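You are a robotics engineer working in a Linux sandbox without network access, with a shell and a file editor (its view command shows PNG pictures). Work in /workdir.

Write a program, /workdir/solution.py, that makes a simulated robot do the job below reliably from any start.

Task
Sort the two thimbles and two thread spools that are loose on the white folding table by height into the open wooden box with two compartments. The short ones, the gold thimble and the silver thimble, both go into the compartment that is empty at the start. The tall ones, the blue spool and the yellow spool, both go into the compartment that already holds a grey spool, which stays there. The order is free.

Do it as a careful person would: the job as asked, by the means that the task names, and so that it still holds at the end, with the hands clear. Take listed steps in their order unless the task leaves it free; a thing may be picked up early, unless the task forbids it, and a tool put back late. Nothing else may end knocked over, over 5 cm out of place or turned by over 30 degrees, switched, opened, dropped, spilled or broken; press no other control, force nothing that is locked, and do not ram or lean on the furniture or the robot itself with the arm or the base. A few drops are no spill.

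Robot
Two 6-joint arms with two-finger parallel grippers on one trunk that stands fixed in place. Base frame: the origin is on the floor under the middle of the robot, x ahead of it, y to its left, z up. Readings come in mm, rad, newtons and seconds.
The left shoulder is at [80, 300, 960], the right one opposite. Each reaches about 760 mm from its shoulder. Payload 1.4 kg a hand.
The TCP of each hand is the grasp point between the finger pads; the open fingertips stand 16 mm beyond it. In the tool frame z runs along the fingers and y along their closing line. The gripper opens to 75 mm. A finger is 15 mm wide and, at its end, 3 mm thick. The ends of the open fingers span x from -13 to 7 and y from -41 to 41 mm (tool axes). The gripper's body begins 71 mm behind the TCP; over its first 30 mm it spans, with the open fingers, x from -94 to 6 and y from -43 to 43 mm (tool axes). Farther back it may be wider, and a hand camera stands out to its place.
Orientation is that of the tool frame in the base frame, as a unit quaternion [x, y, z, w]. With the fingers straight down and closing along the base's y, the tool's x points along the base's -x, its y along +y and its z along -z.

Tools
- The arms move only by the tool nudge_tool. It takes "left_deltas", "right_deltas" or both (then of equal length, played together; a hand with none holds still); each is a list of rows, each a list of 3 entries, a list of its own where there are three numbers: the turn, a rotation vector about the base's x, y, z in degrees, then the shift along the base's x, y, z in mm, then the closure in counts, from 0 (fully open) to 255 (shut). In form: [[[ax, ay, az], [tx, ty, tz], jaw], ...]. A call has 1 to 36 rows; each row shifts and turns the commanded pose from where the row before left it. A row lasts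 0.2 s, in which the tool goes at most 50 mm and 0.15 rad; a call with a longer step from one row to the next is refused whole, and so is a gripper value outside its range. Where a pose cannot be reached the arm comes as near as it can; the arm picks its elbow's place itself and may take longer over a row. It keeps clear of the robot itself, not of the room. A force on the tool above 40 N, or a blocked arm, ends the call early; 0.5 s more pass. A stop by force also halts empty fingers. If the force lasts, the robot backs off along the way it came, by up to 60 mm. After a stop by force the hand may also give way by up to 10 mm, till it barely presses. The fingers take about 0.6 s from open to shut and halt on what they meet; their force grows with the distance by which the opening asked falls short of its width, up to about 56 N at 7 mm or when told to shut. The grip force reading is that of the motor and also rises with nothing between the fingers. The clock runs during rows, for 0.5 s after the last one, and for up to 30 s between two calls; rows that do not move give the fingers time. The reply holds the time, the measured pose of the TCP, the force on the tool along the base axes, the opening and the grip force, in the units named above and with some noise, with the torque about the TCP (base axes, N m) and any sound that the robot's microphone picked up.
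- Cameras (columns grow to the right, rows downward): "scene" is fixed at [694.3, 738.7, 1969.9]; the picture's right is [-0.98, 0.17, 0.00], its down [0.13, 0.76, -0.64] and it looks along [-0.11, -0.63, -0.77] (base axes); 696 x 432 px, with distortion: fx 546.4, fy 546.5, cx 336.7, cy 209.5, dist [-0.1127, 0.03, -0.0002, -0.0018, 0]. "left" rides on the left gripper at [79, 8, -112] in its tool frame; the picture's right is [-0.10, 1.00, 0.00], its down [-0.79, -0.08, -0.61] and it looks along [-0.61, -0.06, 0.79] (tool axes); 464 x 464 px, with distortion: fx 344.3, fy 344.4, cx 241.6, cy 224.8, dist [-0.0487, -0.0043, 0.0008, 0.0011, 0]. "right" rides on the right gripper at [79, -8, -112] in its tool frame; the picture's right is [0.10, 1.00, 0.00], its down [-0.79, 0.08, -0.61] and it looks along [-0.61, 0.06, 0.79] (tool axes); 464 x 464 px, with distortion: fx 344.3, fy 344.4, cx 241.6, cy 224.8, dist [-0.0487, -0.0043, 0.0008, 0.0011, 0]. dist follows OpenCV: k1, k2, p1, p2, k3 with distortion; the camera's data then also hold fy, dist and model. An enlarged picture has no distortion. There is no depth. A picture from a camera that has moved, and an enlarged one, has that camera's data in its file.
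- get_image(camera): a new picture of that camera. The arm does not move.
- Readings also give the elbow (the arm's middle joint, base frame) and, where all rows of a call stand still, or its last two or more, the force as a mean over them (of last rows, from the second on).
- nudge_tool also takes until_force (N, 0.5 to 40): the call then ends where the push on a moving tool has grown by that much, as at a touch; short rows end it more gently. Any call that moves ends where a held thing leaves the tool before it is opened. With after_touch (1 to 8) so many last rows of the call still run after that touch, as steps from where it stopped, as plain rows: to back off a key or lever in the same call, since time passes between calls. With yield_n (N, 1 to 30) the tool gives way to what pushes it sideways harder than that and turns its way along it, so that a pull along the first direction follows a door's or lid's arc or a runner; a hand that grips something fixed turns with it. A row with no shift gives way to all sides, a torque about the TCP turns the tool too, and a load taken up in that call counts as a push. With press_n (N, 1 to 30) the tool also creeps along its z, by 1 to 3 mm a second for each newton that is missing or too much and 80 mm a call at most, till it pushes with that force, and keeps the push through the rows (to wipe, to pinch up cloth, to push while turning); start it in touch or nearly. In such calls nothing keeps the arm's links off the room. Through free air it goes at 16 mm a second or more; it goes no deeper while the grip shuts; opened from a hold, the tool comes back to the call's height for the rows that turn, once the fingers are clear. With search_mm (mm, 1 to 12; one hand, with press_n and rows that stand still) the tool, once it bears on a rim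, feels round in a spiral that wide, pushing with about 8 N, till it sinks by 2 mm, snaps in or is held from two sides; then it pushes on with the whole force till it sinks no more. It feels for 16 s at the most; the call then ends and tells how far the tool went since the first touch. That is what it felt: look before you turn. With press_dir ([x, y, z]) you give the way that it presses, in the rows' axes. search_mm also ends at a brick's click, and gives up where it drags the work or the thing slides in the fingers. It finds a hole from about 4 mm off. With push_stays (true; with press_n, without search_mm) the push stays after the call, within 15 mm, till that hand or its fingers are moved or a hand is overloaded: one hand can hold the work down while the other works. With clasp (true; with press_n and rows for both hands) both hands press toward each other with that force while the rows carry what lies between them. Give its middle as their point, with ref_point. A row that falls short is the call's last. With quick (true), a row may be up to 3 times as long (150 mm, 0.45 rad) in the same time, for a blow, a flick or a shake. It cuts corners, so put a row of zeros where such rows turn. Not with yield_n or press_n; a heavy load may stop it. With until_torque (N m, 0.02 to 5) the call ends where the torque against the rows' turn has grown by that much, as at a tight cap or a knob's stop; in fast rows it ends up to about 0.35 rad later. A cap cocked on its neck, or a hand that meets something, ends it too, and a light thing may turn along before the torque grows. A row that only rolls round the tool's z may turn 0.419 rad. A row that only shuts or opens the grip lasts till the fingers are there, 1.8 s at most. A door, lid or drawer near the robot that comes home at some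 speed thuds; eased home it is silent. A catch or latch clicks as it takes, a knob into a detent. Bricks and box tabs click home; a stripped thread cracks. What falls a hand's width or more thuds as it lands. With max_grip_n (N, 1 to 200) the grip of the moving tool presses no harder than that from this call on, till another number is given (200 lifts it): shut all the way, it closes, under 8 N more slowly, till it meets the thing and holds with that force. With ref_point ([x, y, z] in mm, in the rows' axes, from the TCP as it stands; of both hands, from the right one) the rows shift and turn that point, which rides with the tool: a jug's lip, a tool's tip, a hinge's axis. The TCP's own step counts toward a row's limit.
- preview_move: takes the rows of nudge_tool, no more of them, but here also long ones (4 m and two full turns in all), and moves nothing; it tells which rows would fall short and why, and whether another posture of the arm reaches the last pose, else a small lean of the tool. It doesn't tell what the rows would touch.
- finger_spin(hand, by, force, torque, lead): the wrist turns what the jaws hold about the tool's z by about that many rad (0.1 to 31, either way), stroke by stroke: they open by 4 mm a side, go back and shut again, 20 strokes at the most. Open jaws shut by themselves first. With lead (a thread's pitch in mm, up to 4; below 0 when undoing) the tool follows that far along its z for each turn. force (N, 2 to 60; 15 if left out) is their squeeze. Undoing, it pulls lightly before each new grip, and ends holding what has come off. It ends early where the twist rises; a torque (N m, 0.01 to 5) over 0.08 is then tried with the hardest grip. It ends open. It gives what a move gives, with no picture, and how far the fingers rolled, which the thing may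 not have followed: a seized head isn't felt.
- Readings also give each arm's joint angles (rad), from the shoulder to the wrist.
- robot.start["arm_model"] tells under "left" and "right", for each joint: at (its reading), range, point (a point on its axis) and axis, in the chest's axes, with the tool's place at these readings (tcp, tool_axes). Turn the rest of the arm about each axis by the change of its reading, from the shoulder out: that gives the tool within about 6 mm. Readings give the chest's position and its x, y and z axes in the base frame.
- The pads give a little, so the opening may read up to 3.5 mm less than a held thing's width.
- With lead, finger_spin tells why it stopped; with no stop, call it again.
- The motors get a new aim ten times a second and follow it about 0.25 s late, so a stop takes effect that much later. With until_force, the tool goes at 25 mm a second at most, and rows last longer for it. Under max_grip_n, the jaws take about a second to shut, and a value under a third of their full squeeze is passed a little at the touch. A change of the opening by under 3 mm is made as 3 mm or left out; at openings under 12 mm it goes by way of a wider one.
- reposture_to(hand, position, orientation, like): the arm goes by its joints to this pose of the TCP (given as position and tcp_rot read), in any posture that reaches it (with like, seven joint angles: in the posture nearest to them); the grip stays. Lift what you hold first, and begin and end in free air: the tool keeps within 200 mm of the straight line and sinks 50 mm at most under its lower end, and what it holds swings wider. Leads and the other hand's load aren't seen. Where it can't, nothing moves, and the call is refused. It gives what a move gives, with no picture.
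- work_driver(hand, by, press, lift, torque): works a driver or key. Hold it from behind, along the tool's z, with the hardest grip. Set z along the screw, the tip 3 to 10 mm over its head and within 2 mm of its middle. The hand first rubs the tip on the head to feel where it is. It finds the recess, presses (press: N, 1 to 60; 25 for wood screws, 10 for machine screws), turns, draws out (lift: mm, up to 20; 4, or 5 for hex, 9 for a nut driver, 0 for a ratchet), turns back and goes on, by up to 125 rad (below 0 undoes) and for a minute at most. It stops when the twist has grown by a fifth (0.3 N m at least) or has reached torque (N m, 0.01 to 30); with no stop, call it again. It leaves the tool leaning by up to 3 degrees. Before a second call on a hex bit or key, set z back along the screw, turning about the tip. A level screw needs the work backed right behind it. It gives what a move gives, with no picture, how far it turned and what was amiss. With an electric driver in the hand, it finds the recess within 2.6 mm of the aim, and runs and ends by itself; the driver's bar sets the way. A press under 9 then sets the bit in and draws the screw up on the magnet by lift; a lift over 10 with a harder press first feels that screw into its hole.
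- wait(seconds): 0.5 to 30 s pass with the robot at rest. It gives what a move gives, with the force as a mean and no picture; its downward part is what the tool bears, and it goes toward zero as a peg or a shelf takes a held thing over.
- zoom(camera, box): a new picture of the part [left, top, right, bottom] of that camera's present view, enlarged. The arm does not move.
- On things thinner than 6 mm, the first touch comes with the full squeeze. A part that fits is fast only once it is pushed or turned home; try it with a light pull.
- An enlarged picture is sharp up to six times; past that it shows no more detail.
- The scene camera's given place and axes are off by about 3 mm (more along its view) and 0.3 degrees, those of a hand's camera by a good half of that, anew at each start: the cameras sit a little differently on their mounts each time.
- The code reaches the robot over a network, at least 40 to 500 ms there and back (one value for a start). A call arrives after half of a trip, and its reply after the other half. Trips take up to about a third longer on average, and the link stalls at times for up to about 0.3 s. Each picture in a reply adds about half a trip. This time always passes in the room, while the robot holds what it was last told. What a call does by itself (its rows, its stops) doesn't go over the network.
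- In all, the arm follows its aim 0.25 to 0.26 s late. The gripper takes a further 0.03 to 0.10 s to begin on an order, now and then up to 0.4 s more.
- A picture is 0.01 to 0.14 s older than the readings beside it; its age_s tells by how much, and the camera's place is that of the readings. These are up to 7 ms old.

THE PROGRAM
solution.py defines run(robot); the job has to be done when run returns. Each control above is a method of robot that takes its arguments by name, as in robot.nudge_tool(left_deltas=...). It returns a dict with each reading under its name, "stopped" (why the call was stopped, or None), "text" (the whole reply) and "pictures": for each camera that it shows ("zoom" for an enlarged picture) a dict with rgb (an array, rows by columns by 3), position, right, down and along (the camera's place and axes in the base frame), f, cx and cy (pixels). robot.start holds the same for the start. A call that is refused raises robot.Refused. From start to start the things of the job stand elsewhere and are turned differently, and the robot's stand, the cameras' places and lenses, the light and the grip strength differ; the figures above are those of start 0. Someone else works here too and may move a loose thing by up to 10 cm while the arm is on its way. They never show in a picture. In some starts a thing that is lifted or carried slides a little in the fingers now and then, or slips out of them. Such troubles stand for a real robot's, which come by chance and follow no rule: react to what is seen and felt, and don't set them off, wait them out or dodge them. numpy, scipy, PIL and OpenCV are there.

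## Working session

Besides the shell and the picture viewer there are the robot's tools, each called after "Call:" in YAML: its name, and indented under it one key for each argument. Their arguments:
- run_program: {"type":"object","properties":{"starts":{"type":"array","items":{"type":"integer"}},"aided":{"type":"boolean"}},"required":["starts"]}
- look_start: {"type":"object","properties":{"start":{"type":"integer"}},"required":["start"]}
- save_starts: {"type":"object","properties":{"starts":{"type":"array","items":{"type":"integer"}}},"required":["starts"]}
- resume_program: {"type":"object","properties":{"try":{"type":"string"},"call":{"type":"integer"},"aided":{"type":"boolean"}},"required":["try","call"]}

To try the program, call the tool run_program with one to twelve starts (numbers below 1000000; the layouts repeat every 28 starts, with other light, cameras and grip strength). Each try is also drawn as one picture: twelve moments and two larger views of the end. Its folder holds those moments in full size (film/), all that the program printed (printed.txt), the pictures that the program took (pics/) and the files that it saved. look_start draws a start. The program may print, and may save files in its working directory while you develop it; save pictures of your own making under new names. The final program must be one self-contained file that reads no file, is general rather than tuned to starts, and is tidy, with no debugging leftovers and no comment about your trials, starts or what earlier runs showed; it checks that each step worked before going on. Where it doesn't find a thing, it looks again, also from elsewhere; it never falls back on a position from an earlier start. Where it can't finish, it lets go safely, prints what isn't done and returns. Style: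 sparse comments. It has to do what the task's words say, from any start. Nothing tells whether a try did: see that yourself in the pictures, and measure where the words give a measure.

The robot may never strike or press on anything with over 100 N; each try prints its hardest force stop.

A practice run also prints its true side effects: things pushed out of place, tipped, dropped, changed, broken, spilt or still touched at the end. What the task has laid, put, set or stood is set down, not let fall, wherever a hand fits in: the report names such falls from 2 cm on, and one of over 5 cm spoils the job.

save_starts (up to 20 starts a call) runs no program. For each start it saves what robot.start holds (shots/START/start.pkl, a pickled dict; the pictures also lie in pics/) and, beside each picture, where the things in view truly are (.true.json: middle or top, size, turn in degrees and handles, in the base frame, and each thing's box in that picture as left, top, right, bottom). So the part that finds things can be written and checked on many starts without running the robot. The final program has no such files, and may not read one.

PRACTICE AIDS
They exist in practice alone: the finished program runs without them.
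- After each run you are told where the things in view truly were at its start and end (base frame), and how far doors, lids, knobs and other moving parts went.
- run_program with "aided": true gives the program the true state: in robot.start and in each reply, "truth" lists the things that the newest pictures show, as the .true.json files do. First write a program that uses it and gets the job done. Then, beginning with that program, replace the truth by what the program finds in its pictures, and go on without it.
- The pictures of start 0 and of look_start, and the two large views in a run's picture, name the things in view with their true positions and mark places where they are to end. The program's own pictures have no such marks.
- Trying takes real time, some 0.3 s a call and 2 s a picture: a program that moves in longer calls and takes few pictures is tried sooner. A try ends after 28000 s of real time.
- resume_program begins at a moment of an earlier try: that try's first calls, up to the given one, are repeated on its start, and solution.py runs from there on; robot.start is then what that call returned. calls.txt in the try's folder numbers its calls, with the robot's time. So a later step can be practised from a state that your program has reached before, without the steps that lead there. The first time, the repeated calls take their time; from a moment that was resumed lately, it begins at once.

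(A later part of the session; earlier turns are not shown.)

```bash
cd /workdir; ls -la . dev runs; cat dev/base.py
```

```text
.:
total 5020
drwxr-xr-x  7 agent agent    4096 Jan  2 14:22 .
drwxr-xr-x 22 root  root     4096 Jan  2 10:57 ..
drwxr-xr-x  2 agent agent    4096 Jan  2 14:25 dev
-rw-r--r--  1 agent agent     585 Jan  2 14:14 lst.py
-rw-r--r--  1 agent agent 3135053 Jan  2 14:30 m0.png
-rw-r--r--  1 agent agent 1959993 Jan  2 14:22 m1.png
drwxr-xr-x  2 agent agent    4096 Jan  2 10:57 pics
drwxr-xr-x  8 agent agent    4096 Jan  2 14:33 runs
drwxr-xr-x 42 agent agent    4096 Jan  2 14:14 shots
-rw-r--r--  1 agent agent    5307 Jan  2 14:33 solution.py
drwxr-xr-x  3 agent agent    4096 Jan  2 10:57 start0

dev:
total 52
drwxr-xr-x 2 agent agent 4096 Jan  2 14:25 .
drwxr-xr-x 7 agent agent 4096 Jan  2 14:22 ..
-rw-r--r-- 1 agent agent 3722 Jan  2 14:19 base.py
-rw-r--r-- 1 agent agent 1387 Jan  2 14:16 kin.py
-rw-r--r-- 1 agent agent  417 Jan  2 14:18 mont.py
-rw-r--r-- 1 agent agent  952 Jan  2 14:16 t1.py
-rw-r--r-- 1 agent agent  813 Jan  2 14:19 t2.py
-rw-r--r-- 1 agent agent 1029 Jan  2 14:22 t3.py
-rw-r--r-- 1 agent agent 1061 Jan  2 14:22 t4.py
-rw-r--r-- 1 agent agent 1410 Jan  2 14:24 t5.py
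-rw-r--r-- 1 agent agent 1290 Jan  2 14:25 t6.py
-rw-r--r-- 1 agent agent 5678 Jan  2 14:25 vis.py

runs:
total 32
drwxr-xr-x 8 agent agent 4096 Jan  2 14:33 .
drwxr-xr-x 7 agent agent 4096 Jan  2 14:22 ..
drwxr-xr-x 4 agent agent 4096 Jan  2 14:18 003_start3
drwxr-xr-x 4 agent agent 4096 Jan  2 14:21 004_start3
drwxr-xr-x 4 agent agent 4096 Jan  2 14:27 005_start3
drwxr-xr-x 4 agent agent 4096 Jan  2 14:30 006_start3
drwxr-xr-x 4 agent agent 4096 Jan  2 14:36 007_start13
drwxr-xr-x 4 agent agent 4096 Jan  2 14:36 007_start3
import numpy as np, pickle, time
from scipy.spatial.transform import Rotation as Rot
np.set_printoptions(precision=2,suppress=True,linewidth=200)
R0=np.array([[-1,0,0],[0,1,0],[0,0,-1.]])
def rv(v): return Rot.from_rotvec(np.radians(v)).as_matrix()
def rx(a): return Rot.from_rotvec([a,0,0]).as_matrix()
def ry(a): return Rot.from_rotvec([0,a,0]).as_matrix()
def rz(a): return Rot.from_rotvec([0,0,a]).as_matrix()
def ori(head,tilt,roll=0): return rv([0,0,head])@rv([0,-tilt,0])@R0@rv([0,0,roll])
BASE={'left':np.array([60,300,960.]),'right':np.array([60,-300,960.])}
UP,FORE,WR,TOOL=264.,np.array([-60,0,245.]),74.,np.array([44,0,166.3])
FL=np.linalg.norm(FORE);FA=np.arctan2(60,245)
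def fk(side,q):
    R=rz(q[0]);p=BASE[side]+R@[20,0,0]
    R=R@ry(q[1]);p=p+R@[0,0,UP]
    R=R@ry(q[2]);p=p+R@FORE
    R=R@ry(q[3]);p=p+R@[0,0,WR]
    R=R@rx(q[4])@rz(q[5])
    return p+R@TOOL,R
def ik(side,p,R):
    W=p-R@TOOL-BASE[side];az=np.arctan2(W[1],W[0]);M=rz(-az)@R
    a=np.arctan2(M[0,2],M[2,2])%(2*np.pi);b=-np.arcsin(M[1,2]);N=rx(-b)@ry(-a)@M
    r=np.hypot(W[0],W[1])-20-WR*np.sin(a);h=W[2]-WR*np.cos(a)
    c=(r*r+h*h-UP*UP-FL*FL)/(2*UP*FL)
    if c>1: return None
    e=np.arccos(c);q1=np.arctan2(r,h)-np.arctan2(FL*np.sin(e),UP+FL*np.cos(e))
    return np.array([az,q1,e+FA,a-q1-e-FA,b,np.arctan2(N[1,0],N[0,0])])
def az(side,p): return np.degrees(np.arctan2(p[1]-BASE[side][1],p[0]-60))
LOG=[]
def keep(tag,r):
    LOG.append((tag,r)); return r
def dump(): pickle.dump(LOG,open('log.pkl','wb'))
def proj(c,P):
    d=np.asarray(P,float)-c['position']; z=d@c['along']; x=d@c['right']/z; y=d@c['down']/z
    k=c.get('dist')
    if k is not None:
        r2=x*x+y*y; g=1+k[0]*r2+k[1]*r2*r2+k[4]*r2**3
        x,y=x*g+2*k[2]*x*y+k[3]*(r2+2*x*x),y*g+k[2]*(r2+2*y*y)+2*k[3]*x*y
    return np.stack([c['cx']+c['f']*x,c['cy']+c.get('fy',c['f'])*y],-1)
class H:
    def __init__(s,robot,side):
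        s.r=robot;s.side=side;s.last=robot.start
        s.p,s.R=s.read();s.jaw=0
    def read(s,r=None):
        r=r or s.last
        return np.array(r[s.side+'_position']),Rot.from_quat(r[s.side+'_tcp_rot']).as_matrix()
    def go(s,p=None,R=None,jaw=None,step=30,hold=0,tag='go',line=False,**kw):
        p=s.p if p is None else np.array(p,float);R=s.R if R is None else R
        if jaw is not None: s.jaw=jaw
        q0,q1=ik(s.side,s.p,s.R),ik(s.side,p,R)
        if q1 is None or abs(q1[3])>1.52: print('UNREACHABLE',tag,p,q1);return
        w=Rot.from_matrix(R@s.R.T).as_rotvec();d=p-s.p
        n=int(max(1,np.ceil(np.linalg.norm(d)/step),np.ceil(np.linalg.norm(w)/0.1)))
        rows=[];a,A=s.p,s.R
        for i in range(1,n+1):
            b,B=(s.p+d*i/n,Rot.from_rotvec(w*i/n).as_matrix()@s.R) if line else fk(s.side,q0+(q1-q0)*i/n)
            rows.append([list(np.degrees(Rot.from_matrix(B@A.T).as_rotvec())),list(b-a),s.jaw]);a,A=b,B
        rows+=[[[0,0,0],[0,0,0],s.jaw]]*hold
        r=s.r.nudge_tool(**{s.side+'_deltas':rows},**kw); s.last=r; r['cmd']=(s.side,p,R); keep(tag,r)
        s.p,s.R=p,R
        pp,RR=s.read();qq=ik(s.side,pp,RR)
        print(tag,s.side,'cmd',p,'err',pp-p,'dq',None if qq is None else np.degrees(qq-q1),'F',r[s.side+'_ft_force'],'w',r[s.side+'_grip_width'],r[s.side+'_grip_force'],'t',r['t'],r['stopped'],[l for l in r['text'].split('\n') if 'reach' in l])
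        if r['stopped']: s.p,s.R=pp,RR
        return r
    def pic(s,tag='pic'):
        r=s.r.get_image(camera=s.side); r['pose']=s.read(); return keep(tag,r)
def zoom_at(robot,P,mm,tag,cam=None,name='scene'):
    c=cam or robot.start['pictures']['scene']
    u=proj(c,P); h=mm*c['f']/((np.array(P)-c['position'])@c['along'])
    return keep(tag,robot.zoom(camera=name,box=[int(u[0]-h),int(u[1]-h),int(u[0]+h),int(u[1]+h)]))
```

```bash
cd /workdir; cat dev/vis.py; cat dev/t5.py; cat dev/t6.py; cat lst.py; python lst.py | head -60
```

```text
from base import *
import cv2, itertools
from scipy.optimize import least_squares
from scipy.ndimage import map_coordinates
TABLE=840.
class Cam:
    def __init__(s,pic):
        s.rgb=pic['rgb'];s.p=np.array(pic['position'],float)
        M=np.stack([pic['right'],pic['down'],pic['along']],1);u,_,v=np.linalg.svd(M);s.R=u@v
        s.f=np.array([pic['f'],pic.get('fy',pic['f'])]);s.c=np.array([pic['cx'],pic['cy']]);s.k=np.array(pic.get('dist',np.zeros(5)),float)
    def moved(s,p,R):
        o=Cam.__new__(Cam);o.__dict__.update(s.__dict__);o.p,o.R=p,R;return o
    def depth(s,P): return (P-s.p)@s.R[:,2]
    def px(s,P):
        d=(np.asarray(P,float)-s.p)@s.R;z=np.maximum(d[...,2:],1.);n=d[...,:2]/z;x,y=n[...,0],n[...,1];k=s.k
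        r2=np.minimum(x*x+y*y,2.);g=1+k[0]*r2+k[1]*r2*r2
        return s.c+s.f*np.stack([x*g+2*k[2]*x*y+k[3]*(r2+2*x*x),y*g+k[2]*(r2+2*y*y)+2*k[3]*x*y],-1)
    def ray(s,u):
        K=np.array([[s.f[0],0,s.c[0]],[0,s.f[1],s.c[1]],[0,0,1]])
        n=cv2.undistortPoints(np.asarray(u,float).reshape(-1,1,2),K,s.k).reshape(np.shape(u))
        return np.concatenate([n,np.ones_like(n[...,:1])],-1)@s.R.T
    def on(s,u,z):
        d=s.ray(u);return s.p+d*((z-s.p[2])/d[...,2:])
DIM=dict(hx=75,hy=130,top=85,r=3.5,lx=85,lz=162,ll=75,ly=66,lw=64,lt=4,la=4,lr=3)
def parts(D=DIM):
    out=[(np.array([0,0,(D['top']+D['r']*0-D['r'])/2+0.]),np.eye(3),np.array([D['hx']-D['r'],D['hy']-D['r'],(D['top']-D['r'])/2]),D['r'],)]
    out[0][0][2]+=D['r']/2; out[0][2][2]-=D['r']/2
    for sg in(-1,1):
        out.append((np.array([D['lx'],sg*D['ly'],D['lz']]),ry(np.radians(D['la'])),np.array([D['lt'],D['lw'],D['ll']])-D['lr'],D['lr']))
    return out
SG=np.array(list(itertools.product((-1,1),repeat=3)))
def outline(cam,pose,D=DIM,step=8,ref=None):
    """silhouette points in the box frame with outward normals; ref repeats an earlier choice"""
    Rb=rz(pose[2]);o=np.array([pose[0],pose[1],TABLE]);eye=(cam.p-o)@Rb
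    P=[];N=[];ids=[];pr=parts(D)
    if ref is None:
        ref=[]
        for k,(c,A,h,r) in enumerate(pr):
            e=(eye-c)@A
            for ax in range(3):
                a,b=(ax+1)%3,(ax+2)%3
                for sa in(-1,1):
                    for sb in(-1,1):
                        if (sa*e[a]>h[a]+r)!=(sb*e[b]>h[b]+r) and h[ax]>10:
                            for t in np.linspace(-.95,.95,int(2*h[ax]/step)):
                                u=np.zeros(3);u[ax]=t;u[a]=sa;u[b]=sb;ref.append((k,ax,*u))
        ref=np.array(ref)
    k=ref[:,0].astype(int);ax=ref[:,1].astype(int);u=ref[:,2:]
    C,A,Hh,r=[np.array([p[i] for p in pr])[k] for i in range(4)]
    Q=C+np.einsum('nij,nj->ni',A,u*Hh);T=A[np.arange(len(k)),:,ax]
    n=np.cross(T,Q-eye);n/=np.linalg.norm(n,axis=1)[:,None]
    w=u.copy();w[np.arange(len(k)),ax]=0
    n*=np.sign(np.einsum('ni,ni->n',n,np.einsum('nij,nj->ni',A,w)))[:,None]
    return (Q+n*r[:,None])@Rb.T+o,n@Rb.T,T@Rb.T,ref
def hits(eye,P,c,A,h):
    e=(eye-c)@A;d=(P-eye)@A;d=np.where(abs(d)<1e-9,1e-9,d)
    t0,t1=(-h-e)/d,(h-e)/d
    return np.minimum(t0,t1).max(-1)<np.maximum(t0,t1).min(-1)
def wood(rgb):
    x=rgb.astype(np.float32)+8
    return (x[...,0]-x[...,2])/x[...,0]
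def sample(img,u):
    return cv2.remap(img,u[...,0].astype(np.float32),u[...,1].astype(np.float32),cv2.INTER_LINEAR,borderMode=cv2.BORDER_REPLICATE)
def measure(cam,pose,reach,D=DIM,hide=None):
    P,N,T,ref=outline(cam,pose,D)
    Rb=rz(pose[2]);o=np.array([pose[0],pose[1],TABLE])
    ok=cam.depth(P)>30
    for k,(c,A,h,r) in enumerate(parts(D)):
        for m in (1,5,10):
            ok&=(ref[:,0]==k)|~hits((cam.p-o)@Rb,(P+m*N-o)@Rb,c,A,h+r)
    u=cam.px(P);t=cam.px(P+T)-u;t/=np.linalg.norm(t,axis=1)[:,None]+1e-9
    n=np.c_[-t[:,1],t[:,0]];n*=np.sign(np.sum(n*(cam.px(P+N)-u),1))[:,None]
    h,w=cam.rgb.shape[:2]
    ok&=(u>4).all(1)&(u<[w-5,h-5]).all(1)
    if hide is not None: ok&=sample(hide,u[None])[0]==0
    u,n,t,ref=u[ok],n[ok],t[ok],ref[ok]
    if len(u)==0: return u,n,ref
    s=np.arange(-reach-4,reach+4.1,.5)
    img=cam.rgb.astype(np.float32)
    prof=sum(sample(img,u[:,None]+s[None,:,None]*n[:,None]+j*t[:,None]) for j in(-2,-1,0,1,2))/5
    W=wood(prof)
    dW=W[:,:-16]-W[:,16:]
    g=np.linalg.norm(prof[:,6:-10]-prof[:,10:-6],axis=2)/(prof[:,8:-8].mean(2)+40)
    sc=g*np.clip(dW-.12,0,.2)*(W[:,:-16]>.33)*(W[:,16:]<.42)
    i=sc.argmax(1);r=np.arange(len(u));good=(sc[r,i]>.01)&(i>0)&(i<sc.shape[1]-1)
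    i=np.clip(i,1,sc.shape[1]-2);a,b,c=sc[r,i-1],sc[r,i],sc[r,i+1]
    off=s[8:-8][i]+.25*(a-c)/np.minimum(a-2*b+c,-1e-6)
    U=u+off[:,None]*n
    if hide is not None: good&=(sample(hide,(U+3*n)[None])[0]==0)
    return U[good],n[good],ref[good]
def resid(cam,pose,m,D=DIM):
    U,n,ref=m
    P=outline(cam,pose,D,ref=ref)[0]
    return np.sum((cam.px(P)-U)*n,1)
def draw(cam,pose,m=None,D=DIM):
    im=cam.rgb.copy()
    for u in cam.px(outline(cam,pose,D,step=3)[0]):
        if np.abs(u).max()<2000: cv2.circle(im,tuple(np.int32(np.round(u))),0,(0,0,255),-1)
    if m is not None:
        for u in m[0]: cv2.circle(im,tuple(np.int32(np.round(u))),1,(0,255,0),-1)
    return im
def nudged(cam,x): return cam.moved(cam.p+x[:3],rv(x[3:6])@cam.R)
def hand_mask(cam,p,R,width,grow=4):
    m=np.zeros(cam.rgb.shape[:2],np.uint8);w=width/2
    hulls=[[(x,y,z) for x in(-94,7) for y in(-62,62) for z in(-85,-57)]]
    for s in(-1,1):
        hulls.append([(x,s*(w+y),z) for x,y,z in[(7,0,16),(7,3,16),(-8,0,16),(-8,3,16),(7,0,-57),(7,21,-57),(7,21,-45),(-60,-1,-40),(-94,-2,-57),(-94,20,-57),(-50,-1,-30)]])
    for h in hulls:
        cv2.fillConvexPoly(m,cv2.convexHull(np.int32(cam.px(p+np.array(h)@R.T))),1)
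    return cv2.dilate(m,np.ones((2*grow+1,2*grow+1),np.uint8))
from vis import *
import json
cams=[]
for s in range(40):
    T=json.load(open(f'../shots/{s}/pics/000_scene.true.json'))['things']
    b=[x for x in T if x['name']=='mending box']
    if not b: continue
    d=pickle.load(open(f'../shots/{s}/start.pkl','rb'))
    cams.append([Cam(d['pictures']['scene']),np.array([*b[0]['centre'][:2],0]),np.zeros(6)])
D=dict(DIM)
sig=np.array([3,3,3,.3,.3,.3])
keys=['hx','hy','top','lx','lz','ll','ly','lw','la']
for it,reach in enumerate((8,4,3,3)):
    M=[]
    for c in cams:
        m=measure(nudged(c[0],c[2]),c[1],reach,D)
        c[2]=least_squares(lambda x:np.r_[resid(nudged(c[0],x),c[1],m,D)/.5,x/sig*2],c[2],loss='soft_l1').x
        M.append(m)
    if it:
        def f(x):
            DD=dict(D,**dict(zip(keys,x)))
            return np.concatenate([resid(nudged(c[0],c[2]),c[1],m,DD) for c,m in zip(cams,M)])
        r=least_squares(f,[D[k] for k in keys],loss='soft_l1',f_scale=.5);D.update(zip(keys,r.x));print(r.x,np.median(abs(r.fun)))
print(np.array([c[2] for c in cams]).std(0),np.array([c[2] for c in cams]).mean(0))
ims=[]
for c,m in list(zip(cams,M))[:12]:
    cc=nudged(c[0],c[2]);u=cc.px([c[1][0]+30,c[1][1],930]).astype(int)
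    im=np.pad(draw(cc,c[1],m,D),((130,130),(130,130),(0,0)))[u[1]:u[1]+260,u[0]:u[0]+260]
    ims.append(cv2.resize(im,None,fx=2,fy=2))
cv2.imwrite('../m0.png',np.vstack([np.hstack(ims[i:i+4]) for i in(0,4,8)])[...,::-1])
from vis import *
L=pickle.load(open('../runs/004_start3/log.pkl','rb'))
pose=np.array([767,50,0.]);ims=[];seen=set()
for t,r in L:
    if t!='pic':continue
    side=list(r['pictures'])[0];cam=Cam(r['pictures'][side]);p,R=r['pose']
    if tuple(p) in seen: continue
    seen.add(tuple(p))
    hide=hand_mask(cam,p,R,75)
    q=ik(side,p,R)
    def true(x):
        pp,RR=fk(side,q+np.radians(x));M=RR@R.T
        return cam.moved(pp+M@(cam.p-p),M@cam.R)
    x=np.array([0,0,0,3,0,0.]);x0=x.copy()
    for reach in(40,25,12,6,3):
        m=measure(true(x),pose,reach,hide=hide)
        rr=least_squares(lambda x:np.r_[resid(true(x),pose,m)/(reach/6),(x-x0)/[1,1,1,2,2,2]],x,loss='cauchy');x=rr.x
    print(side,p,np.degrees(q),x,len(m[0]),np.median(abs(resid(true(x),pose,m))).round(2),fk(side,q+np.radians(x))[0]-p)
    im=draw(true(x),pose,m)
    cv2.drawContours(im,cv2.findContours(hide,cv2.RETR_LIST,cv2.CHAIN_APPROX_NONE)[0],-1,(255,0,255),1)
    for o in([638,264,862],[609,82,862],[575,-30,884],[746,-136,884],[800,9,890]):
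        cv2.drawMarker(im,tuple(np.int32(true(x).px(np.array(o,float)))),(255,0,0),cv2.MARKER_CROSS,8)
    ims.append(im)
while len(ims)%4: ims.append(ims[0]*0)
cv2.imwrite('../m0.png',np.vstack([np.hstack(ims[i:i+4]) for i in range(0,len(ims),4)])[...,::-1])
import json,pickle,sys,os
for s in sorted(map(int,os.listdir('shots'))):
    t=json.load(open(f'shots/{s}/pics/000_scene.true.json'))['things']
    d=pickle.load(open(f'shots/{s}/start.pkl','rb'))
    o=[]
    for x in t:
        n=x['name']
        if n=='thimble': o.append('T%s'%[int(v) for v in x['centre']])
        if n=='thread spool': o.append('S%s'%[int(v) for v in x['centre']])
        if n=='mending box': o.append('B%s y%d %s'%([int(v) for v in x['centre']],x['yaw'],x['size']))
    print(s,' '.join(sorted(o)),'cam',d['pictures']['scene']['position'],d['left_position'])
0 B[750, -31, 882] y-90 [260.0, 150.0, 85.0] S[579, -87, 862] S[650, -243, 862] S[783, -72, 868] T[539, 60, 851] T[630, 128, 851] cam [ 694.3  738.7 1969.9] [397.4, 302.0, 885.4]
1 B[700, 48, 882] y-90 [260.0, 150.0, 85.0] S[577, -68, 862] S[658, -117, 862] S[733, 7, 868] T[493, 138, 851] T[627, 209, 851] cam [ 353.5 -445.7 1712.5] [397.0, 296.8, 885.1]
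2 B[700, 3, 882] y-90 [260.0, 150.0, 85.0] S[554, -54, 862] S[593, -186, 862] S[733, -38, 868] T[519, 73, 851] T[593, 146, 851] cam [ 657.8  496.  1689.3] [397.9, 297.8, 885.7]
3 B[767, 50, 882] y-90 [260.0, 150.0, 85.0] S[575, -30, 862] S[746, -136, 862] T[609, 82, 851] T[638, 264, 851] cam [ 594.3 -655.7 1567.4] [398.6, 300.4, 884.4]
4 B[744, 50, 882] y-90 [260.0, 150.0, 85.0] S[606, 7, 862] S[727, -208, 862] T[636, 105, 851] T[687, 237, 851] cam [ 243.3  464.5 1668.1] [392.3, 302.9, 888.1]
5 B[700, 91, 882] y-90 [260.0, 150.0, 85.0] S[508, -63, 862] S[668, -105, 862] S[733, 50, 868] T[507, 213, 851] T[630, 304, 851] cam [ 592.1 -600.  1602.1] [397.9, 299.9, 892.5]
6 B[707, 50, 882] y-90 [260.0, 150.0, 85.0] S[554, 32, 862] S[691, -182, 862] T[567, 158, 851] T[606, 312, 851] cam [ 738.8 -558.7 1622.6] [394.0, 297.3, 888.1]
7 B[668, 100, 882] y-90 [260.0, 150.0, 85.0] S[547, -13, 862] S[573, -116, 862] S[701, 59, 868] T[491, 220, 851] T[592, 258, 851] cam [ 302.9 -502.3 1658.6] [393.7, 298.9, 891.3]
8 B[648, 100, 882] y-90 [260.0, 150.0, 85.0] S[539, -25, 862] S[568, -124, 862] S[681, 59, 868] T[530, 123, 851] T[573, 266, 851] cam [ 255.2  620.5 1997.6] [394.0, 299.9, 889.6]
9 B[662, 50, 882] y-90 [260.0, 150.0, 85.0] S[535, -109, 862] S[642, -136, 862] S[695, 9, 868] T[501, 143, 851] T[565, 270, 851] cam [ 531.5 -968.7 1685.3] [393.5, 300.4, 890.1]
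10 B[700, 8, 882] y-90 [260.0, 150.0, 85.0] S[573, -63, 862] S[597, -166, 862] S[733, -33, 868] T[507, 156, 851] T[676, 245, 851] cam [ 545.9 -749.1 1958. ] [398.2, 303.1, 886.7]
11 B[653, 100, 882] y-90 [260.0, 150.0, 85.0] S[500, 55, 862] S[527, -137, 862] S[686, 59, 868] T[495, 261, 851] T[612, 328, 851] cam [ 627.  -556.  1649.4] [399.2, 299.7, 884.6]
12 B[700, 13, 882] y-90 [260.0, 150.0, 85.0] S[534, -63, 862] S[630, -153, 862] S[733, -28, 868] T[534, 151, 851] T[605, 248, 851] cam [ 330.6 -517.5 1654.4] [397.6, 297.0, 884.7]
13 B[777, 100, 882] y-90 [260.0, 150.0, 85.0] S[625, 39, 862] S[685, -116, 862] T[650, 185, 851] T[761, 289, 851] cam [ 471.3  701.2 1516.5] [393.7, 298.8, 885.6]
14 B[700, -32, 882] y-90 [260.0, 150.0, 85.0] S[566, -51, 862] S[659, -217, 862] S[733, -73, 868] T[491, 140, 851] T[680, 207, 851] cam [ 611.3 -879.5 1821.1] [398.2, 301.8, 885.8]
15 B[700, 105, 882] y-90 [260.0, 150.0, 85.0] S[596, -55, 862] S[680, -150, 862] S[733, 64, 868] T[535, 214, 851] T[617, 284, 851] cam [  74.7 -734.2 1835.7] [394.8, 299.5, 885.9]
16 B[646, 50, 882] y-90 [260.0, 150.0, 85.0] S[499, 33, 862] S[623, -198, 862] S[679, 9, 868] T[539, 86, 851] T[557, 233, 851] cam [ 622.6 -553.  1617.6] [397.3, 300.4, 885.1]
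17 B[750, 150, 882] y-90 [260.0, 150.0, 85.0] S[570, 83, 862] S[715, -57, 862] S[783, 109, 868] T[591, 218, 851] T[730, 336, 851] cam [ 674.   720.5 1534.7] [394.3, 299.9, 889.1]
18 S[579, -108, 862] S[732, -234, 862] T[512, 39, 851] T[630, 199, 851] cam [ 326.1  422.2 1733.3] [397.8, 302.4, 885.7]
19 B[642, 0, 882] y-90 [260.0, 150.0, 85.0] S[510, -184, 862] S[577, -212, 862] S[675, -41, 868] T[516, 74, 851] T[534, 212, 851] cam [ 642.3  591.3 1568.6] [398.5, 298.4, 886.2]
20 B[700, 138, 882] y-90 [260.0, 150.0, 85.0] S[565, 72, 862] S[580, -62, 862] S[733, 97, 868] T[538, 230, 851] T[672, 358, 851] cam [ 379.1 -514.5 1684.4] [393.7, 299.9, 893.2]
21 S[506, 30, 862] S[657, -81, 862] T[709, 370, 851] cam [  43.5  825.1 1546.5] [281.9, 578.4, 888.1]
22 S[586, -32, 862] S[668, -87, 862] T[525, 161, 851] T[670, 210, 851] cam [ 435.6 -679.  1528. ] [397.8, 299.3, 884.8]
23 B[700, 45, 882] y-90 [260.0, 150.0, 85.0] S[533, -108, 862] S[631, -231, 862] T[505, 136, 851] T[564, 222, 851] cam [ 658.3  571.6 1618.1] [396.7, 301.9, 885.7]
24 B[690, 0, 882] y-90 [260.0, 150.0, 85.0] S[556, -114, 862] S[602, -200, 862] S[723, -41, 868] T[575, 156, 851] T[614, 231, 851] cam [ 846.4  771.9 1861.4] [398.3, 297.1, 885.4]
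25 B[802, 150, 882] y-90 [260.0, 150.0, 85.0] S[604, 65, 862] S[709, -37, 862] T[556, 238, 851] T[767, 387, 851] cam [ 604.   589.9 1761.7] [399.1, 300.4, 885.7]
26 B[641, 50, 882] y-90 [260.0, 150.0, 85.0] S[514, -51, 862] S[577, -163, 862] S[674, 9, 868] T[529, 189, 851] T[590, 288, 851] cam [ 655.2 -635.6 1531.8] [397.8, 299.2, 883.9]
27 B[662, 100, 882] y-90 [260.0, 150.0, 85.0] S[531, 59, 862] S[588, -161, 862] S[695, 59, 868] T[542, 192, 851] T[608, 325, 851] cam [ 703.4  713.1 1463.7] [398.9, 299.7, 885.3]
28 B[750, -31, 882] y-90 [260.0, 150.0, 85.0] S[579, -87, 862] S[650, -243, 862] T[539, 60, 851] T[630, 128, 851] cam [ 741.4 -616.4 1589.3] [397.4, 300.9, 885.3]
29 B[700, 48, 882] y-90 [260.0, 150.0, 85.0] S[577, -68, 862] S[658, -117, 862] S[733, 7, 868] T[493, 138, 851] T[627, 209, 851] cam [ 499.9 -601.6 1613.2] [397.2, 300.7, 885.4]
30 B[700, 3, 882] y-90 [260.0, 150.0, 85.0] S[554, -54, 862] S[593, -186, 862] S[733, -38, 868] T[519, 73, 851] T[593, 146, 851] cam [ 603.4 -724.7 1967. ] [398.2, 297.7, 886.3]
31 B[767, 50, 882] y-90 [260.0, 150.0, 85.0] S[575, -30, 862] S[746, -136, 862] T[609, 82, 851] T[638, 264, 851] cam [ 336.2  479.5 1698.2] [398.2, 303.0, 884.1]
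32 B[744, 50, 882] y-90 [260.0, 150.0, 85.0] S[606, 7, 862] S[727, -208, 862] T[636, 105, 851] T[687, 237, 851] cam [ 667.5  733.1 1445.4] [393.6, 299.5, 891.5]
33 B[700, 91, 882] y-90 [260.0, 150.0, 85.0] S[508, -63, 862] S[668, -105, 862] S[733, 50, 868] T[507, 213, 851] T[630, 304, 851] cam [ 460.  -564.5 1647.6] [398.0, 297.6, 890.5]
34 B[707, 50, 882] y-90 [260.0, 150.0, 85.0] S[554, 32, 862] S[691, -182, 862] T[567, 158, 851] T[606, 312, 851] cam [ 478.7 -589.2 1618.3] [393.6, 297.5, 887.5]
35 B[668, 100, 882] y-90 [260.0, 150.0, 85.0] S[547, -13, 862] S[573, -116, 862] S[701, 59, 868] T[491, 220, 851] T[592, 258, 851] cam [ 527.8 -642.7 1554.3] [393.5, 299.3, 891.3]
36 B[648, 100, 882] y-90 [260.0, 150.0, 85.0] S[539, -25, 862] S[568, -124, 862] S[681, 59, 868] T[530, 123, 851] T[573, 266, 851] cam [ 668.   641.7 1517.7] [394.1, 303.0, 889.9]
37 B[662, 50, 882] y-90 [260.0, 150.0, 85.0] S[535, -109, 862] S[642, -136, 862] S[695, 9, 868] T[501, 143, 851] T[565, 270, 851] cam [ 425.3 -753.8 1925.6] [394.4, 299.8, 891.8]
38 B[700, 8, 882] y-90 [260.0, 150.0, 85.0] S[573, -63, 862] S[597, -166, 862] S[733, -33, 868] T[507, 156, 851] T[676, 245, 851] cam [ 578.2 -700.8 1487.7] [398.2, 299.3, 885.8]
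39 B[653, 100, 882] y-90 [260.0, 150.0, 85.0] S[500, 55, 862] S[527, -137, 862] S[686, 59, 868] T[495, 261, 851] T[612, 328, 851] cam [ 547.1 -467.2 1728.6] [398.8, 299.1, 885.2]
```

View /workdir/start0/pics/000_scene.png

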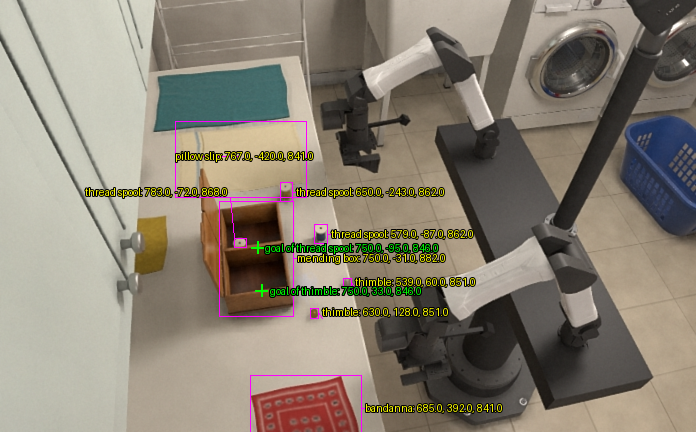

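```bash
cd /workdir; cat solution.py | tail -40; ls runs/006_start3 runs/006_start3/pics runs/005_start3/pics runs/004_start3/pics; cat shots/0/pics/000_scene.true.json | head -150; python - <<'E'
import pickle
d=pickle.load(open('shots/0/start.pkl','rb'))
print(d.keys()); print(d['text']); print(d['arm_model'])
E
```

```text
        if r['stopped']: s.p,s.R=pp,RR
        return r
    def pic(s,tag='pic'):
        r=s.r.get_image(camera=s.side); r['pose']=s.read(); return keep(tag,r)
def zoom_at(robot,P,mm,tag,cam=None,name='scene'):
    c=cam or robot.start['pictures']['scene']
    u=proj(c,P); h=mm*c['f']/((np.array(P)-c['position'])@c['along'])
    return keep(tag,robot.zoom(camera=name,box=[int(u[0]-h),int(u[1]-h),int(u[0]+h),int(u[1]+h)]))
def run(robot):
    out=[]
    for side in('left','right'):
        A=H(robot,side)
        sg=1 if side=='left' else -1
        A.go([420,300*sg,1050],ori(0,30))
        P=np.array([600,200*sg,1000.]);A.go(P,ori(az(side,P),45),hold=1)
        q0=ik(side,A.p,A.R)
        def qread():
            j=np.array(A.last[side+'_joint angles'])
            return np.degrees(np.array([-sg*j[0],j[1],j[3],j[4],sg*(np.pi/2-j[5]),-sg*j[6]])-q0)
        def step(dq,n=1,hold=0,tag=''):
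            qa=ik(side,A.p,A.R);qb=q0+np.radians(dq);rows=[];a,B0=A.p,A.R
            for i in range(1,n+1):
                b,B=fk(side,qa+(qb-qa)*i/n)
                rows.append([list(np.degrees(Rot.from_matrix(B@B0.T).as_rotvec())),list(b-a),0]);a,B0=b,B
            rows+=[[[0,0,0],[0,0,0],0]]*hold
            A.last=robot.nudge_tool(**{side+'_deltas':rows});A.p,A.R=a,B0
            out.append((side,tag,np.array(dq),qread()));print(side,tag,np.array(dq),qread(),'lag',qread()-dq,A.last['t'])
        for i in range(3):
            A.last=robot.wait(seconds=1.5);print('wait',qread())
        for v in [.3,.6,.9,1.2,1.5,1.8,2.1,2.4,2.1,1.8,1.5,1.2,.9,.6,.3,0,-.3,-.6,-.9]:
            step(np.ones(6)*v,tag='all')
        for i in range(3):
            A.last=robot.wait(seconds=1.5);print('wait',qread())
        for v in (3,-3,3,-3):
            step(np.ones(6)*v,n=6,tag='big')
        for v in (2,-2):
            step(np.ones(6)*v,n=6,hold=3,tag='bighold')
        for v in (0,2,4,5,5.5,6,3,0):
            step(np.array([-2,v,-2,-2,-2,-2.]),n=3,tag='sh')
        A.go([420,300*sg,1050],ori(0,30))
runs/004_start3/pics:
000_left.json
000_left.png
000_right.json
000_right.png
000_scene.json
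000_scene.png
002_zoom.json
002_zoom.png
003_zoom.json
003_zoom.png
004_zoom.json
004_zoom.png
010_zoom.json
010_zoom.png
012_zoom.json
012_zoom.png
015_zoom.json
015_zoom.png
017_zoom.json
017_zoom.png
019_zoom.json
019_zoom.png
022_zoom.json
022_zoom.png
023_left.json
023_left.png
024_left.json
024_left.png
025_left.json
025_left.png
027_left.json
027_left.png
028_left.json
028_left.png
029_left.json
029_left.png
032_left.json
032_left.png
033_left.json
033_left.png
034_left.json
034_left.png
036_left.json
036_left.png
040_right.json
040_right.png
041_right.json
041_right.png
044_right.json
044_right.png
045_right.json
045_right.png
046_right.json
046_right.png
048_right.json
048_right.png
050_right.json
050_right.png

runs/005_start3/pics:
000_left.json
000_left.png
000_right.json
000_right.png
000_scene.json
000_scene.png
005_right.json
005_right.png
008_right.json
008_right.png
012_right.json
012_right.png
013_zoom.json
013_zoom.png
015_zoom.json
015_zoom.png
020_left.json
020_left.png
023_left.json
023_left.png
024_zoom.json
024_zoom.png
026_left.json
026_left.png
032_zoom.json
032_zoom.png
036_scene.json
036_scene.png

runs/006_start3:
calls.txt
film
film.png
log.pkl
pics
printed.txt
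solution.py

runs/006_start3/pics:
000_left.json
000_left.png
000_right.json
000_right.png
000_scene.json
000_scene.png
003_scene.json
003_scene.png
005_right.json
005_right.png
008_right.json
008_right.png
009_zoom.json
009_zoom.png
012_right.json
012_right.png
013_zoom.json
013_zoom.png
016_zoom.json
016_zoom.png
030_zoom.json
030_zoom.png
033_scene.json
033_scene.png
{"time_s": 0.0, "things": [{"name": "thimble", "centre": [630.0, 128.0, 851.0], "size": [19.0, 19.0, 22.0], "yaw": -110.0, "tilt": 0, "foot_top_z": [840.0, 862.0], "box": [310, 308, 318, 318]}, {"name": "mending box left half", "top": [750.0, 33.0, 846.0], "size": [104.0, 120.0], "yaw": 90.0}, {"name": "thread spool", "centre": [579.0, -87.0, 862.0], "size": [31.0, 29.0, 44.0], "yaw": -85.0, "tilt": 0, "foot_top_z": [840.0, 884.0], "box": [314, 224, 327, 243]}, {"name": "mending box right half", "top": [750.0, -95.0, 846.0], "size": [104.0, 120.0], "yaw": 90.0}, {"name": "thimble", "centre": [539.0, 60.0, 851.0], "size": [19.0, 19.0, 22.0], "yaw": -54.0, "tilt": 0, "foot_top_z": [840.0, 862.0], "box": [343, 278, 351, 288]}, {"name": "thread spool", "centre": [650.0, -243.0, 862.0], "size": [31.0, 29.0, 44.0], "yaw": 23.0, "tilt": 0, "foot_top_z": [840.0, 884.0], "box": [280, 182, 292, 201]}, {"name": "bandanna", "centre": [685.0, 392.0, 841.0], "corners": [[584.0, 483.0, 841.0], [595.0, 286.0, 841.0], [793.0, 297.0, 841.0], [782.0, 494.0, 841.0]], "top_z": 843.0, "own_corners": [[793.0, 297.0, 841.0], [782.0, 494.0, 841.0], [584.0, 483.0, 841.0], [595.0, 286.0, 841.0]], "lies_open": 1.0, "box": [250, 375, 361, 447]}, {"name": "pillow slip", "centre": [767.0, -420.0, 841.0], "corners": [[591.0, -287.0, 841.0], [588.0, -550.0, 843.0], [951.0, -559.0, 841.0], [953.0, -296.0, 841.0]], "top_z": 843.0, "own_corners":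 [[951.0, -559.0, 841.0], [953.0, -296.0, 841.0], [591.0, -287.0, 841.0], [588.0, -550.0, 843.0]], "lies_open": 1.0, "box": [175, 121, 306, 197]}, {"name": "folding table clothespin drawer", "centre": [735.0, 450.0, 734.0], "handles": [[549.0, 450.0, 750.0]], "moves": "slides", "axis": [-1.0, 0.0, 0.0], "now": 0.0, "shut_open": [0.0, 320.0]}, {"name": "washcloth", "centre": [686.0, 632.0, 843.0], "corners": [[577.0, 524.0, 844.0], [797.0, 518.0, 843.0], [802.0, 736.0, 843.0], [583.0, 742.0, 843.0]], "top_z": 846.0, "own_corners": [[797.0, 518.0, 843.0], [802.0, 736.0, 843.0], [583.0, 742.0, 843.0], [577.0, 524.0, 844.0]], "lies_open": 1.0}, {"name": "mending box", "centre": [750.0, -31.0, 882.0], "size": [260.0, 150.0, 85.0], "yaw": -90.0, "tilt": 0, "foot_top_z": [840.0, 925.0], "box": [219, 201, 293, 316]}, {"name": "folding table odd sock drawer", "centre": [735.0, -550.0, 734.0], "handles": [[549.0, -550.0, 750.0]], "moves": "slides", "axis": [-1.0, 0.0, 0.0], "now": 0.0, "shut_open": [0.0, 320.0]}, {"name": "folding table mending drawer", "centre": [735.0, -50.0, 734.0], "handles": [[549.0, -50.0, 750.0]], "moves": "slides", "axis": [-1.0, 0.0, 0.0], "now": 0.0, "shut_open": [0.0, 320.0]}, {"name": "thread spool", "centre": [783.0, -72.0, 868.0], "size": [31.0, 29.0, 44.0], "yaw": -93.0, "tilt": 0, "foot_top_z": [846.0, 890.0], "box": [234, 238, 246, 247]}]}dict_keys(['stopped', 'text', 't', 'left_position', 'left_tcp_rot', 'left_ft_force', 'left_wrist_torque', 'left_grip_width', 'left_grip_force', 'left_joint angles', 'left_elbow', 'right_position', 'right_tcp_rot', 'right_ft_force', 'right_wrist_torque', 'right_grip_width', 'right_grip_force', 'right_joint angles', 'right_elbow', 'chest position', 'chest axes', 'pictures', 'arm_model'])
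t: 0.0
left_position: [397.4, 302.0, 885.4]
left_tcp_rot: [0.001, 1.0, 0.003, 0.001]
left_ft_force: [-1.1, 1.0, 0.8]
left_wrist_torque: [0.01, 0.02, 0.0]
left_grip_width: 75.0
left_grip_force: 0.1
left_joint angles: [-0.003, 0.466, 0.0, 1.627, 1.047, 1.576, -0.005]
left_elbow: [199.1, 299.9, 1196.1]
right_position: [397.5, -301.2, 884.3]
right_tcp_rot: [0.0, 1.0, 0.002, 0.001]
right_ft_force: [-0.9, 0.3, -0.5]
right_wrist_torque: [0.04, 0.01, 0.01]
right_grip_width: 75.0
right_grip_force: 0.1
right_joint angles: [-0.005, 0.468, 0.0, 1.628, 1.044, 1.567, -0.005]
right_elbow: [199.0, -300.9, 1195.9]
chest position: [-0.0, -0.2, 960.1]
chest axes: [[1.0, 0.0, 0.0], [0.0, 1.0, 0.0], [0.0, 0.0, 1.0]]
{'left': {'at': [-0.00349, 0.46565, 0.0, 1.62665, 1.04685, 1.57551, -0.00436], 'range': [[-2.58309, 3.01942], [-1.53589, 2.05949], [0.0, 0.0], [0.03491, 3.05433], [-1.53589, 1.53589], [0.03491, 3.10669], [-2.05949, 2.05949]], 'point': [[60.0, 300.0, -40.9], [80.0, 300.0, 0.0], [80.0, 300.0, 0.0], [198.6, 300.5, 235.9], [440.9, 301.3, 165.8], [480.6, 301.5, 91.9], [441.1, 301.5, 56.5]], 'axis': [[0.0, 0.0, -1.0], [-0.0035, 1.0, 0.0], [0.0, 0.0, 0.0], [-0.0035, 1.0, 0.0], [-0.0035, 1.0, 0.0], [1.0, 0.0035, 0.0024], [-0.0024, -0.0047, 1.0]], 'slides': [False, False, False, False, False, False, False], 'tcp': [397.5, 302.1, -74.6], 'tool_axes': [[-1.0, 0.001, -0.0024], [0.001, 1.0, 0.0047], [0.0024, 0.0047, -1.0]]}, 'right': {'at': [-0.00436, 0.46792, 0.0, 1.62892, 1.04283, 1.56748, -0.00454], 'range': [[-2.58309, 3.01942], [-1.53589, 2.05949], [0.0, 0.0], [0.03491, 3.05433], [-1.53589, 1.53589], [0.03491, 3.10669], [-2.05949, 2.05949]], 'point': [[60.0, -300.0, -40.9], [80.0, -300.1, 0.0], [80.0, -300.1, 0.0], [199.1, -300.6, 235.6], [441.1, -301.7, 164.5], [480.7, -301.9, 90.5], [441.3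, -301.6, 55.2]], 'axis': [[0.0, 0.0, 1.0], [0.0044, 1.0, 0.0], [0.0, 0.0, 0.0], [0.0044, 1.0, 0.0], [0.0044, 1.0, 0.0], [-1.0, 0.0044, -0.0018], [0.0018, 0.0032, -1.0]], 'slides': [False, False, False, False, False, False, False], 'tcp': [397.5, -301.2, -75.9], 'tool_axes': [[-1.0, -0.0002, -0.0018], [-0.0002, 1.0, 0.0032], [0.0018, 0.0032, -1.0]]}}
```

```bash
cd /workdir; cat dev/mont.py; python dev/mont.py m0.png 4 runs/004_start3/pics/0{23,27,32,36}_left.png runs/004_start3/pics/0{40,44,48,50}_right.png runs/005_start3/pics/0{05,08}_right.png runs/005_start3/pics/0{20,23}_left.png; grep -v wait runs/004_start3/printed.txt | cut -c1-160 | head -50
```

```text
import sys
from PIL import Image, ImageDraw
out=sys.argv[1]; nc=int(sys.argv[2]); fs=sys.argv[3:]
ims=[Image.open(f).convert('RGB') for f in fs]
w=max(i.width for i in ims);h=max(i.height for i in ims)
W=Image.new('RGB',(w*nc,h*((len(ims)+nc-1)//nc)))
for k,(i,f) in enumerate(zip(ims,fs)):
    ImageDraw.Draw(i).text((3,3),'/'.join(f.split('/')[-3::2]),fill=(255,0,255)); W.paste(i,(w*(k%nc),h*(k//nc)))
W.save(out)
go right cmd [ 350. -480.  950.] err [ 0.8 -0.7 -2.1] dq [ 0.02  0.59 -0.28  0.02  0.18  0.26] F [1.2, 0.0, -1.0] w 75.0 0.1 t 2.0 None []
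go left cmd [ 420.  300. 1050.] err [ 0.1  0.6 -6. ] dq [0.11 0.85 0.11 0.21 0.08 0.21] F [3.3, 0.3, 2.0] w 75.0 0.1 t 3.9 None []
go left cmd [ 540.   60. 1080.] err [-0.1  1.9  5.7] dq [ 0.3  -0.58 -0.19  0.19  0.51  0.34] F [-0.2, 0.8, 2.2] w 75.0 0.1 t 6.9 None []
go left cmd [ 540.1   58.1 1074.3] err [-0.5  2.4  5.7] dq [ 0.31 -0.71 -0.04  0.21  0.45  0.24] F [1.2, 1.0, 2.2] w 75.0 0.0 t 7.8 None []
go left cmd [ 540.5   57.6 1074.3] err [-0.1  2.4  3.1] dq [ 0.39 -0.52  0.12  0.05  0.67  0.43] F [-1.5, 1.3, 1.4] w 75.0 0.1 t 8.8 None []
go left cmd [ 540.5   57.6 1074.3] err [-0.5  2.   3.6] dq [ 0.23 -0.56  0.22 -0.14  0.29  0.25] F [-1.2, 0.4, 2.0] w 0.0 38.7 t 10.8 None []
go left cmd [ 540.5   57.6 1074.3] err [0.6 2.9 2.1] dq [ 0.39 -0.45  0.12  0.15  0.42 -0.35] F [-3.1, 4.6, -1.1] w 0.0 37.8 t 15.1 None []
go left cmd [ 540.5   57.6 1074.3] err [0.4 2.4 2.2] dq [ 0.33 -0.44  0.15  0.05  0.37 -0.28] F [-1.0, 2.1, 0.4] w 75.0 0.1 t 17.3 None []
go left cmd [ 540.5   57.6 1074.3] err [ 1.7 -2.6 -4. ] dq [-0.21  0.93 -0.53 -0.01 -0.29  0.27] F [1.9, -2.3, -0.6] w 75.0 0.1 t 19.9 None []
go left cmd [ 540.5   57.6 1074.3] err [ 1.  -2.9 -5.8] dq [-0.31  0.88 -0.33  0.11 -0.36  0.29] F [2.4, -1.5, 0.2] w 75.0 0.1 t 24.8 None []
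UNREACHABLE go [ 560.  100. 1050.] None
UNREACHABLE go [ 600.  100. 1000.] None
UNREACHABLE go [ 680.  110. 1000.] None
go left cmd [700. 110. 970.] err [ 0.3 -2.1  6.3] dq [-0.21  0.01 -1.05  0.42 -0.26 -0.24] F [-8.1, 2.7, -2.2] w 75.0 0.0 t 29.6 None []
UNREACHABLE go [640. 100. 980.] None
UNREACHABLE go [560. 105. 930.] None
go left cmd [585.  92. 900.] err [ 1.3  2.1 -3.9] dq [ 0.25  0.4   0.07 -0.26  0.05  0.1 ] F [6.1, -1.5, -0.3] w 75.0 0.1 t 31.8 None []
UNREACHABLE go [540. 105. 960.] None
UNREACHABLE go [560. 260. 960.] None
go left cmd [600. 262. 900.] err [-0.9 -1.4 -7.5] dq [-0.22  0.75  0.16 -0.16 -0.18  0.13] F [3.5, -0.8, -0.5] w 75.0 0.1 t 34.0 None []
go left cmd [450. 300. 960.] err [ 2.9 -1.7 -2.9] dq [-0.26  0.96 -0.76  0.04 -0.02 -0.02] F [5.8, -0.8, 2.4] w 75.0 0.1 t 35.8 None []
go right cmd [ 450. -200. 1000.] err [-1.1 -0.3  0.8] dq [-0.1  -0.62  0.72 -0.46 -0.27 -0.15] F [-3.5, -2.0, -1.7] w 75.0 0.0 t 38.8 None []
UNREACHABLE go [520. -60. 940.] None
go right cmd [550. -45. 915.] err [-0.1 -1.7  0.8] dq [-0.18 -0.68  1.13 -0.55 -0.04  0.19] F [11.6, 5.0, 2.6] w 75.0 0.1 t 41.2 None []
UNREACHABLE go [ 560.  -45. 1000.] None
UNREACHABLE go [660. -20. 990.] None
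go right cmd [ 640. -160.  980.] err [-1.7  1.  -8.4] dq [ 0.23  0.91 -0.34  0.66  0.37  0.04] F [-0.5, -0.3, -2.1] w 75.0 0.0 t 43.3 None []
go right cmd [ 700. -150.  920.] err [-0.8  2.5  7.6] dq [ 0.19 -0.8   0.15  0.08 -0.11  0.1 ] F [9.0, 4.0, 2.6] w 75.0 0.0 t 44.8 None []
```

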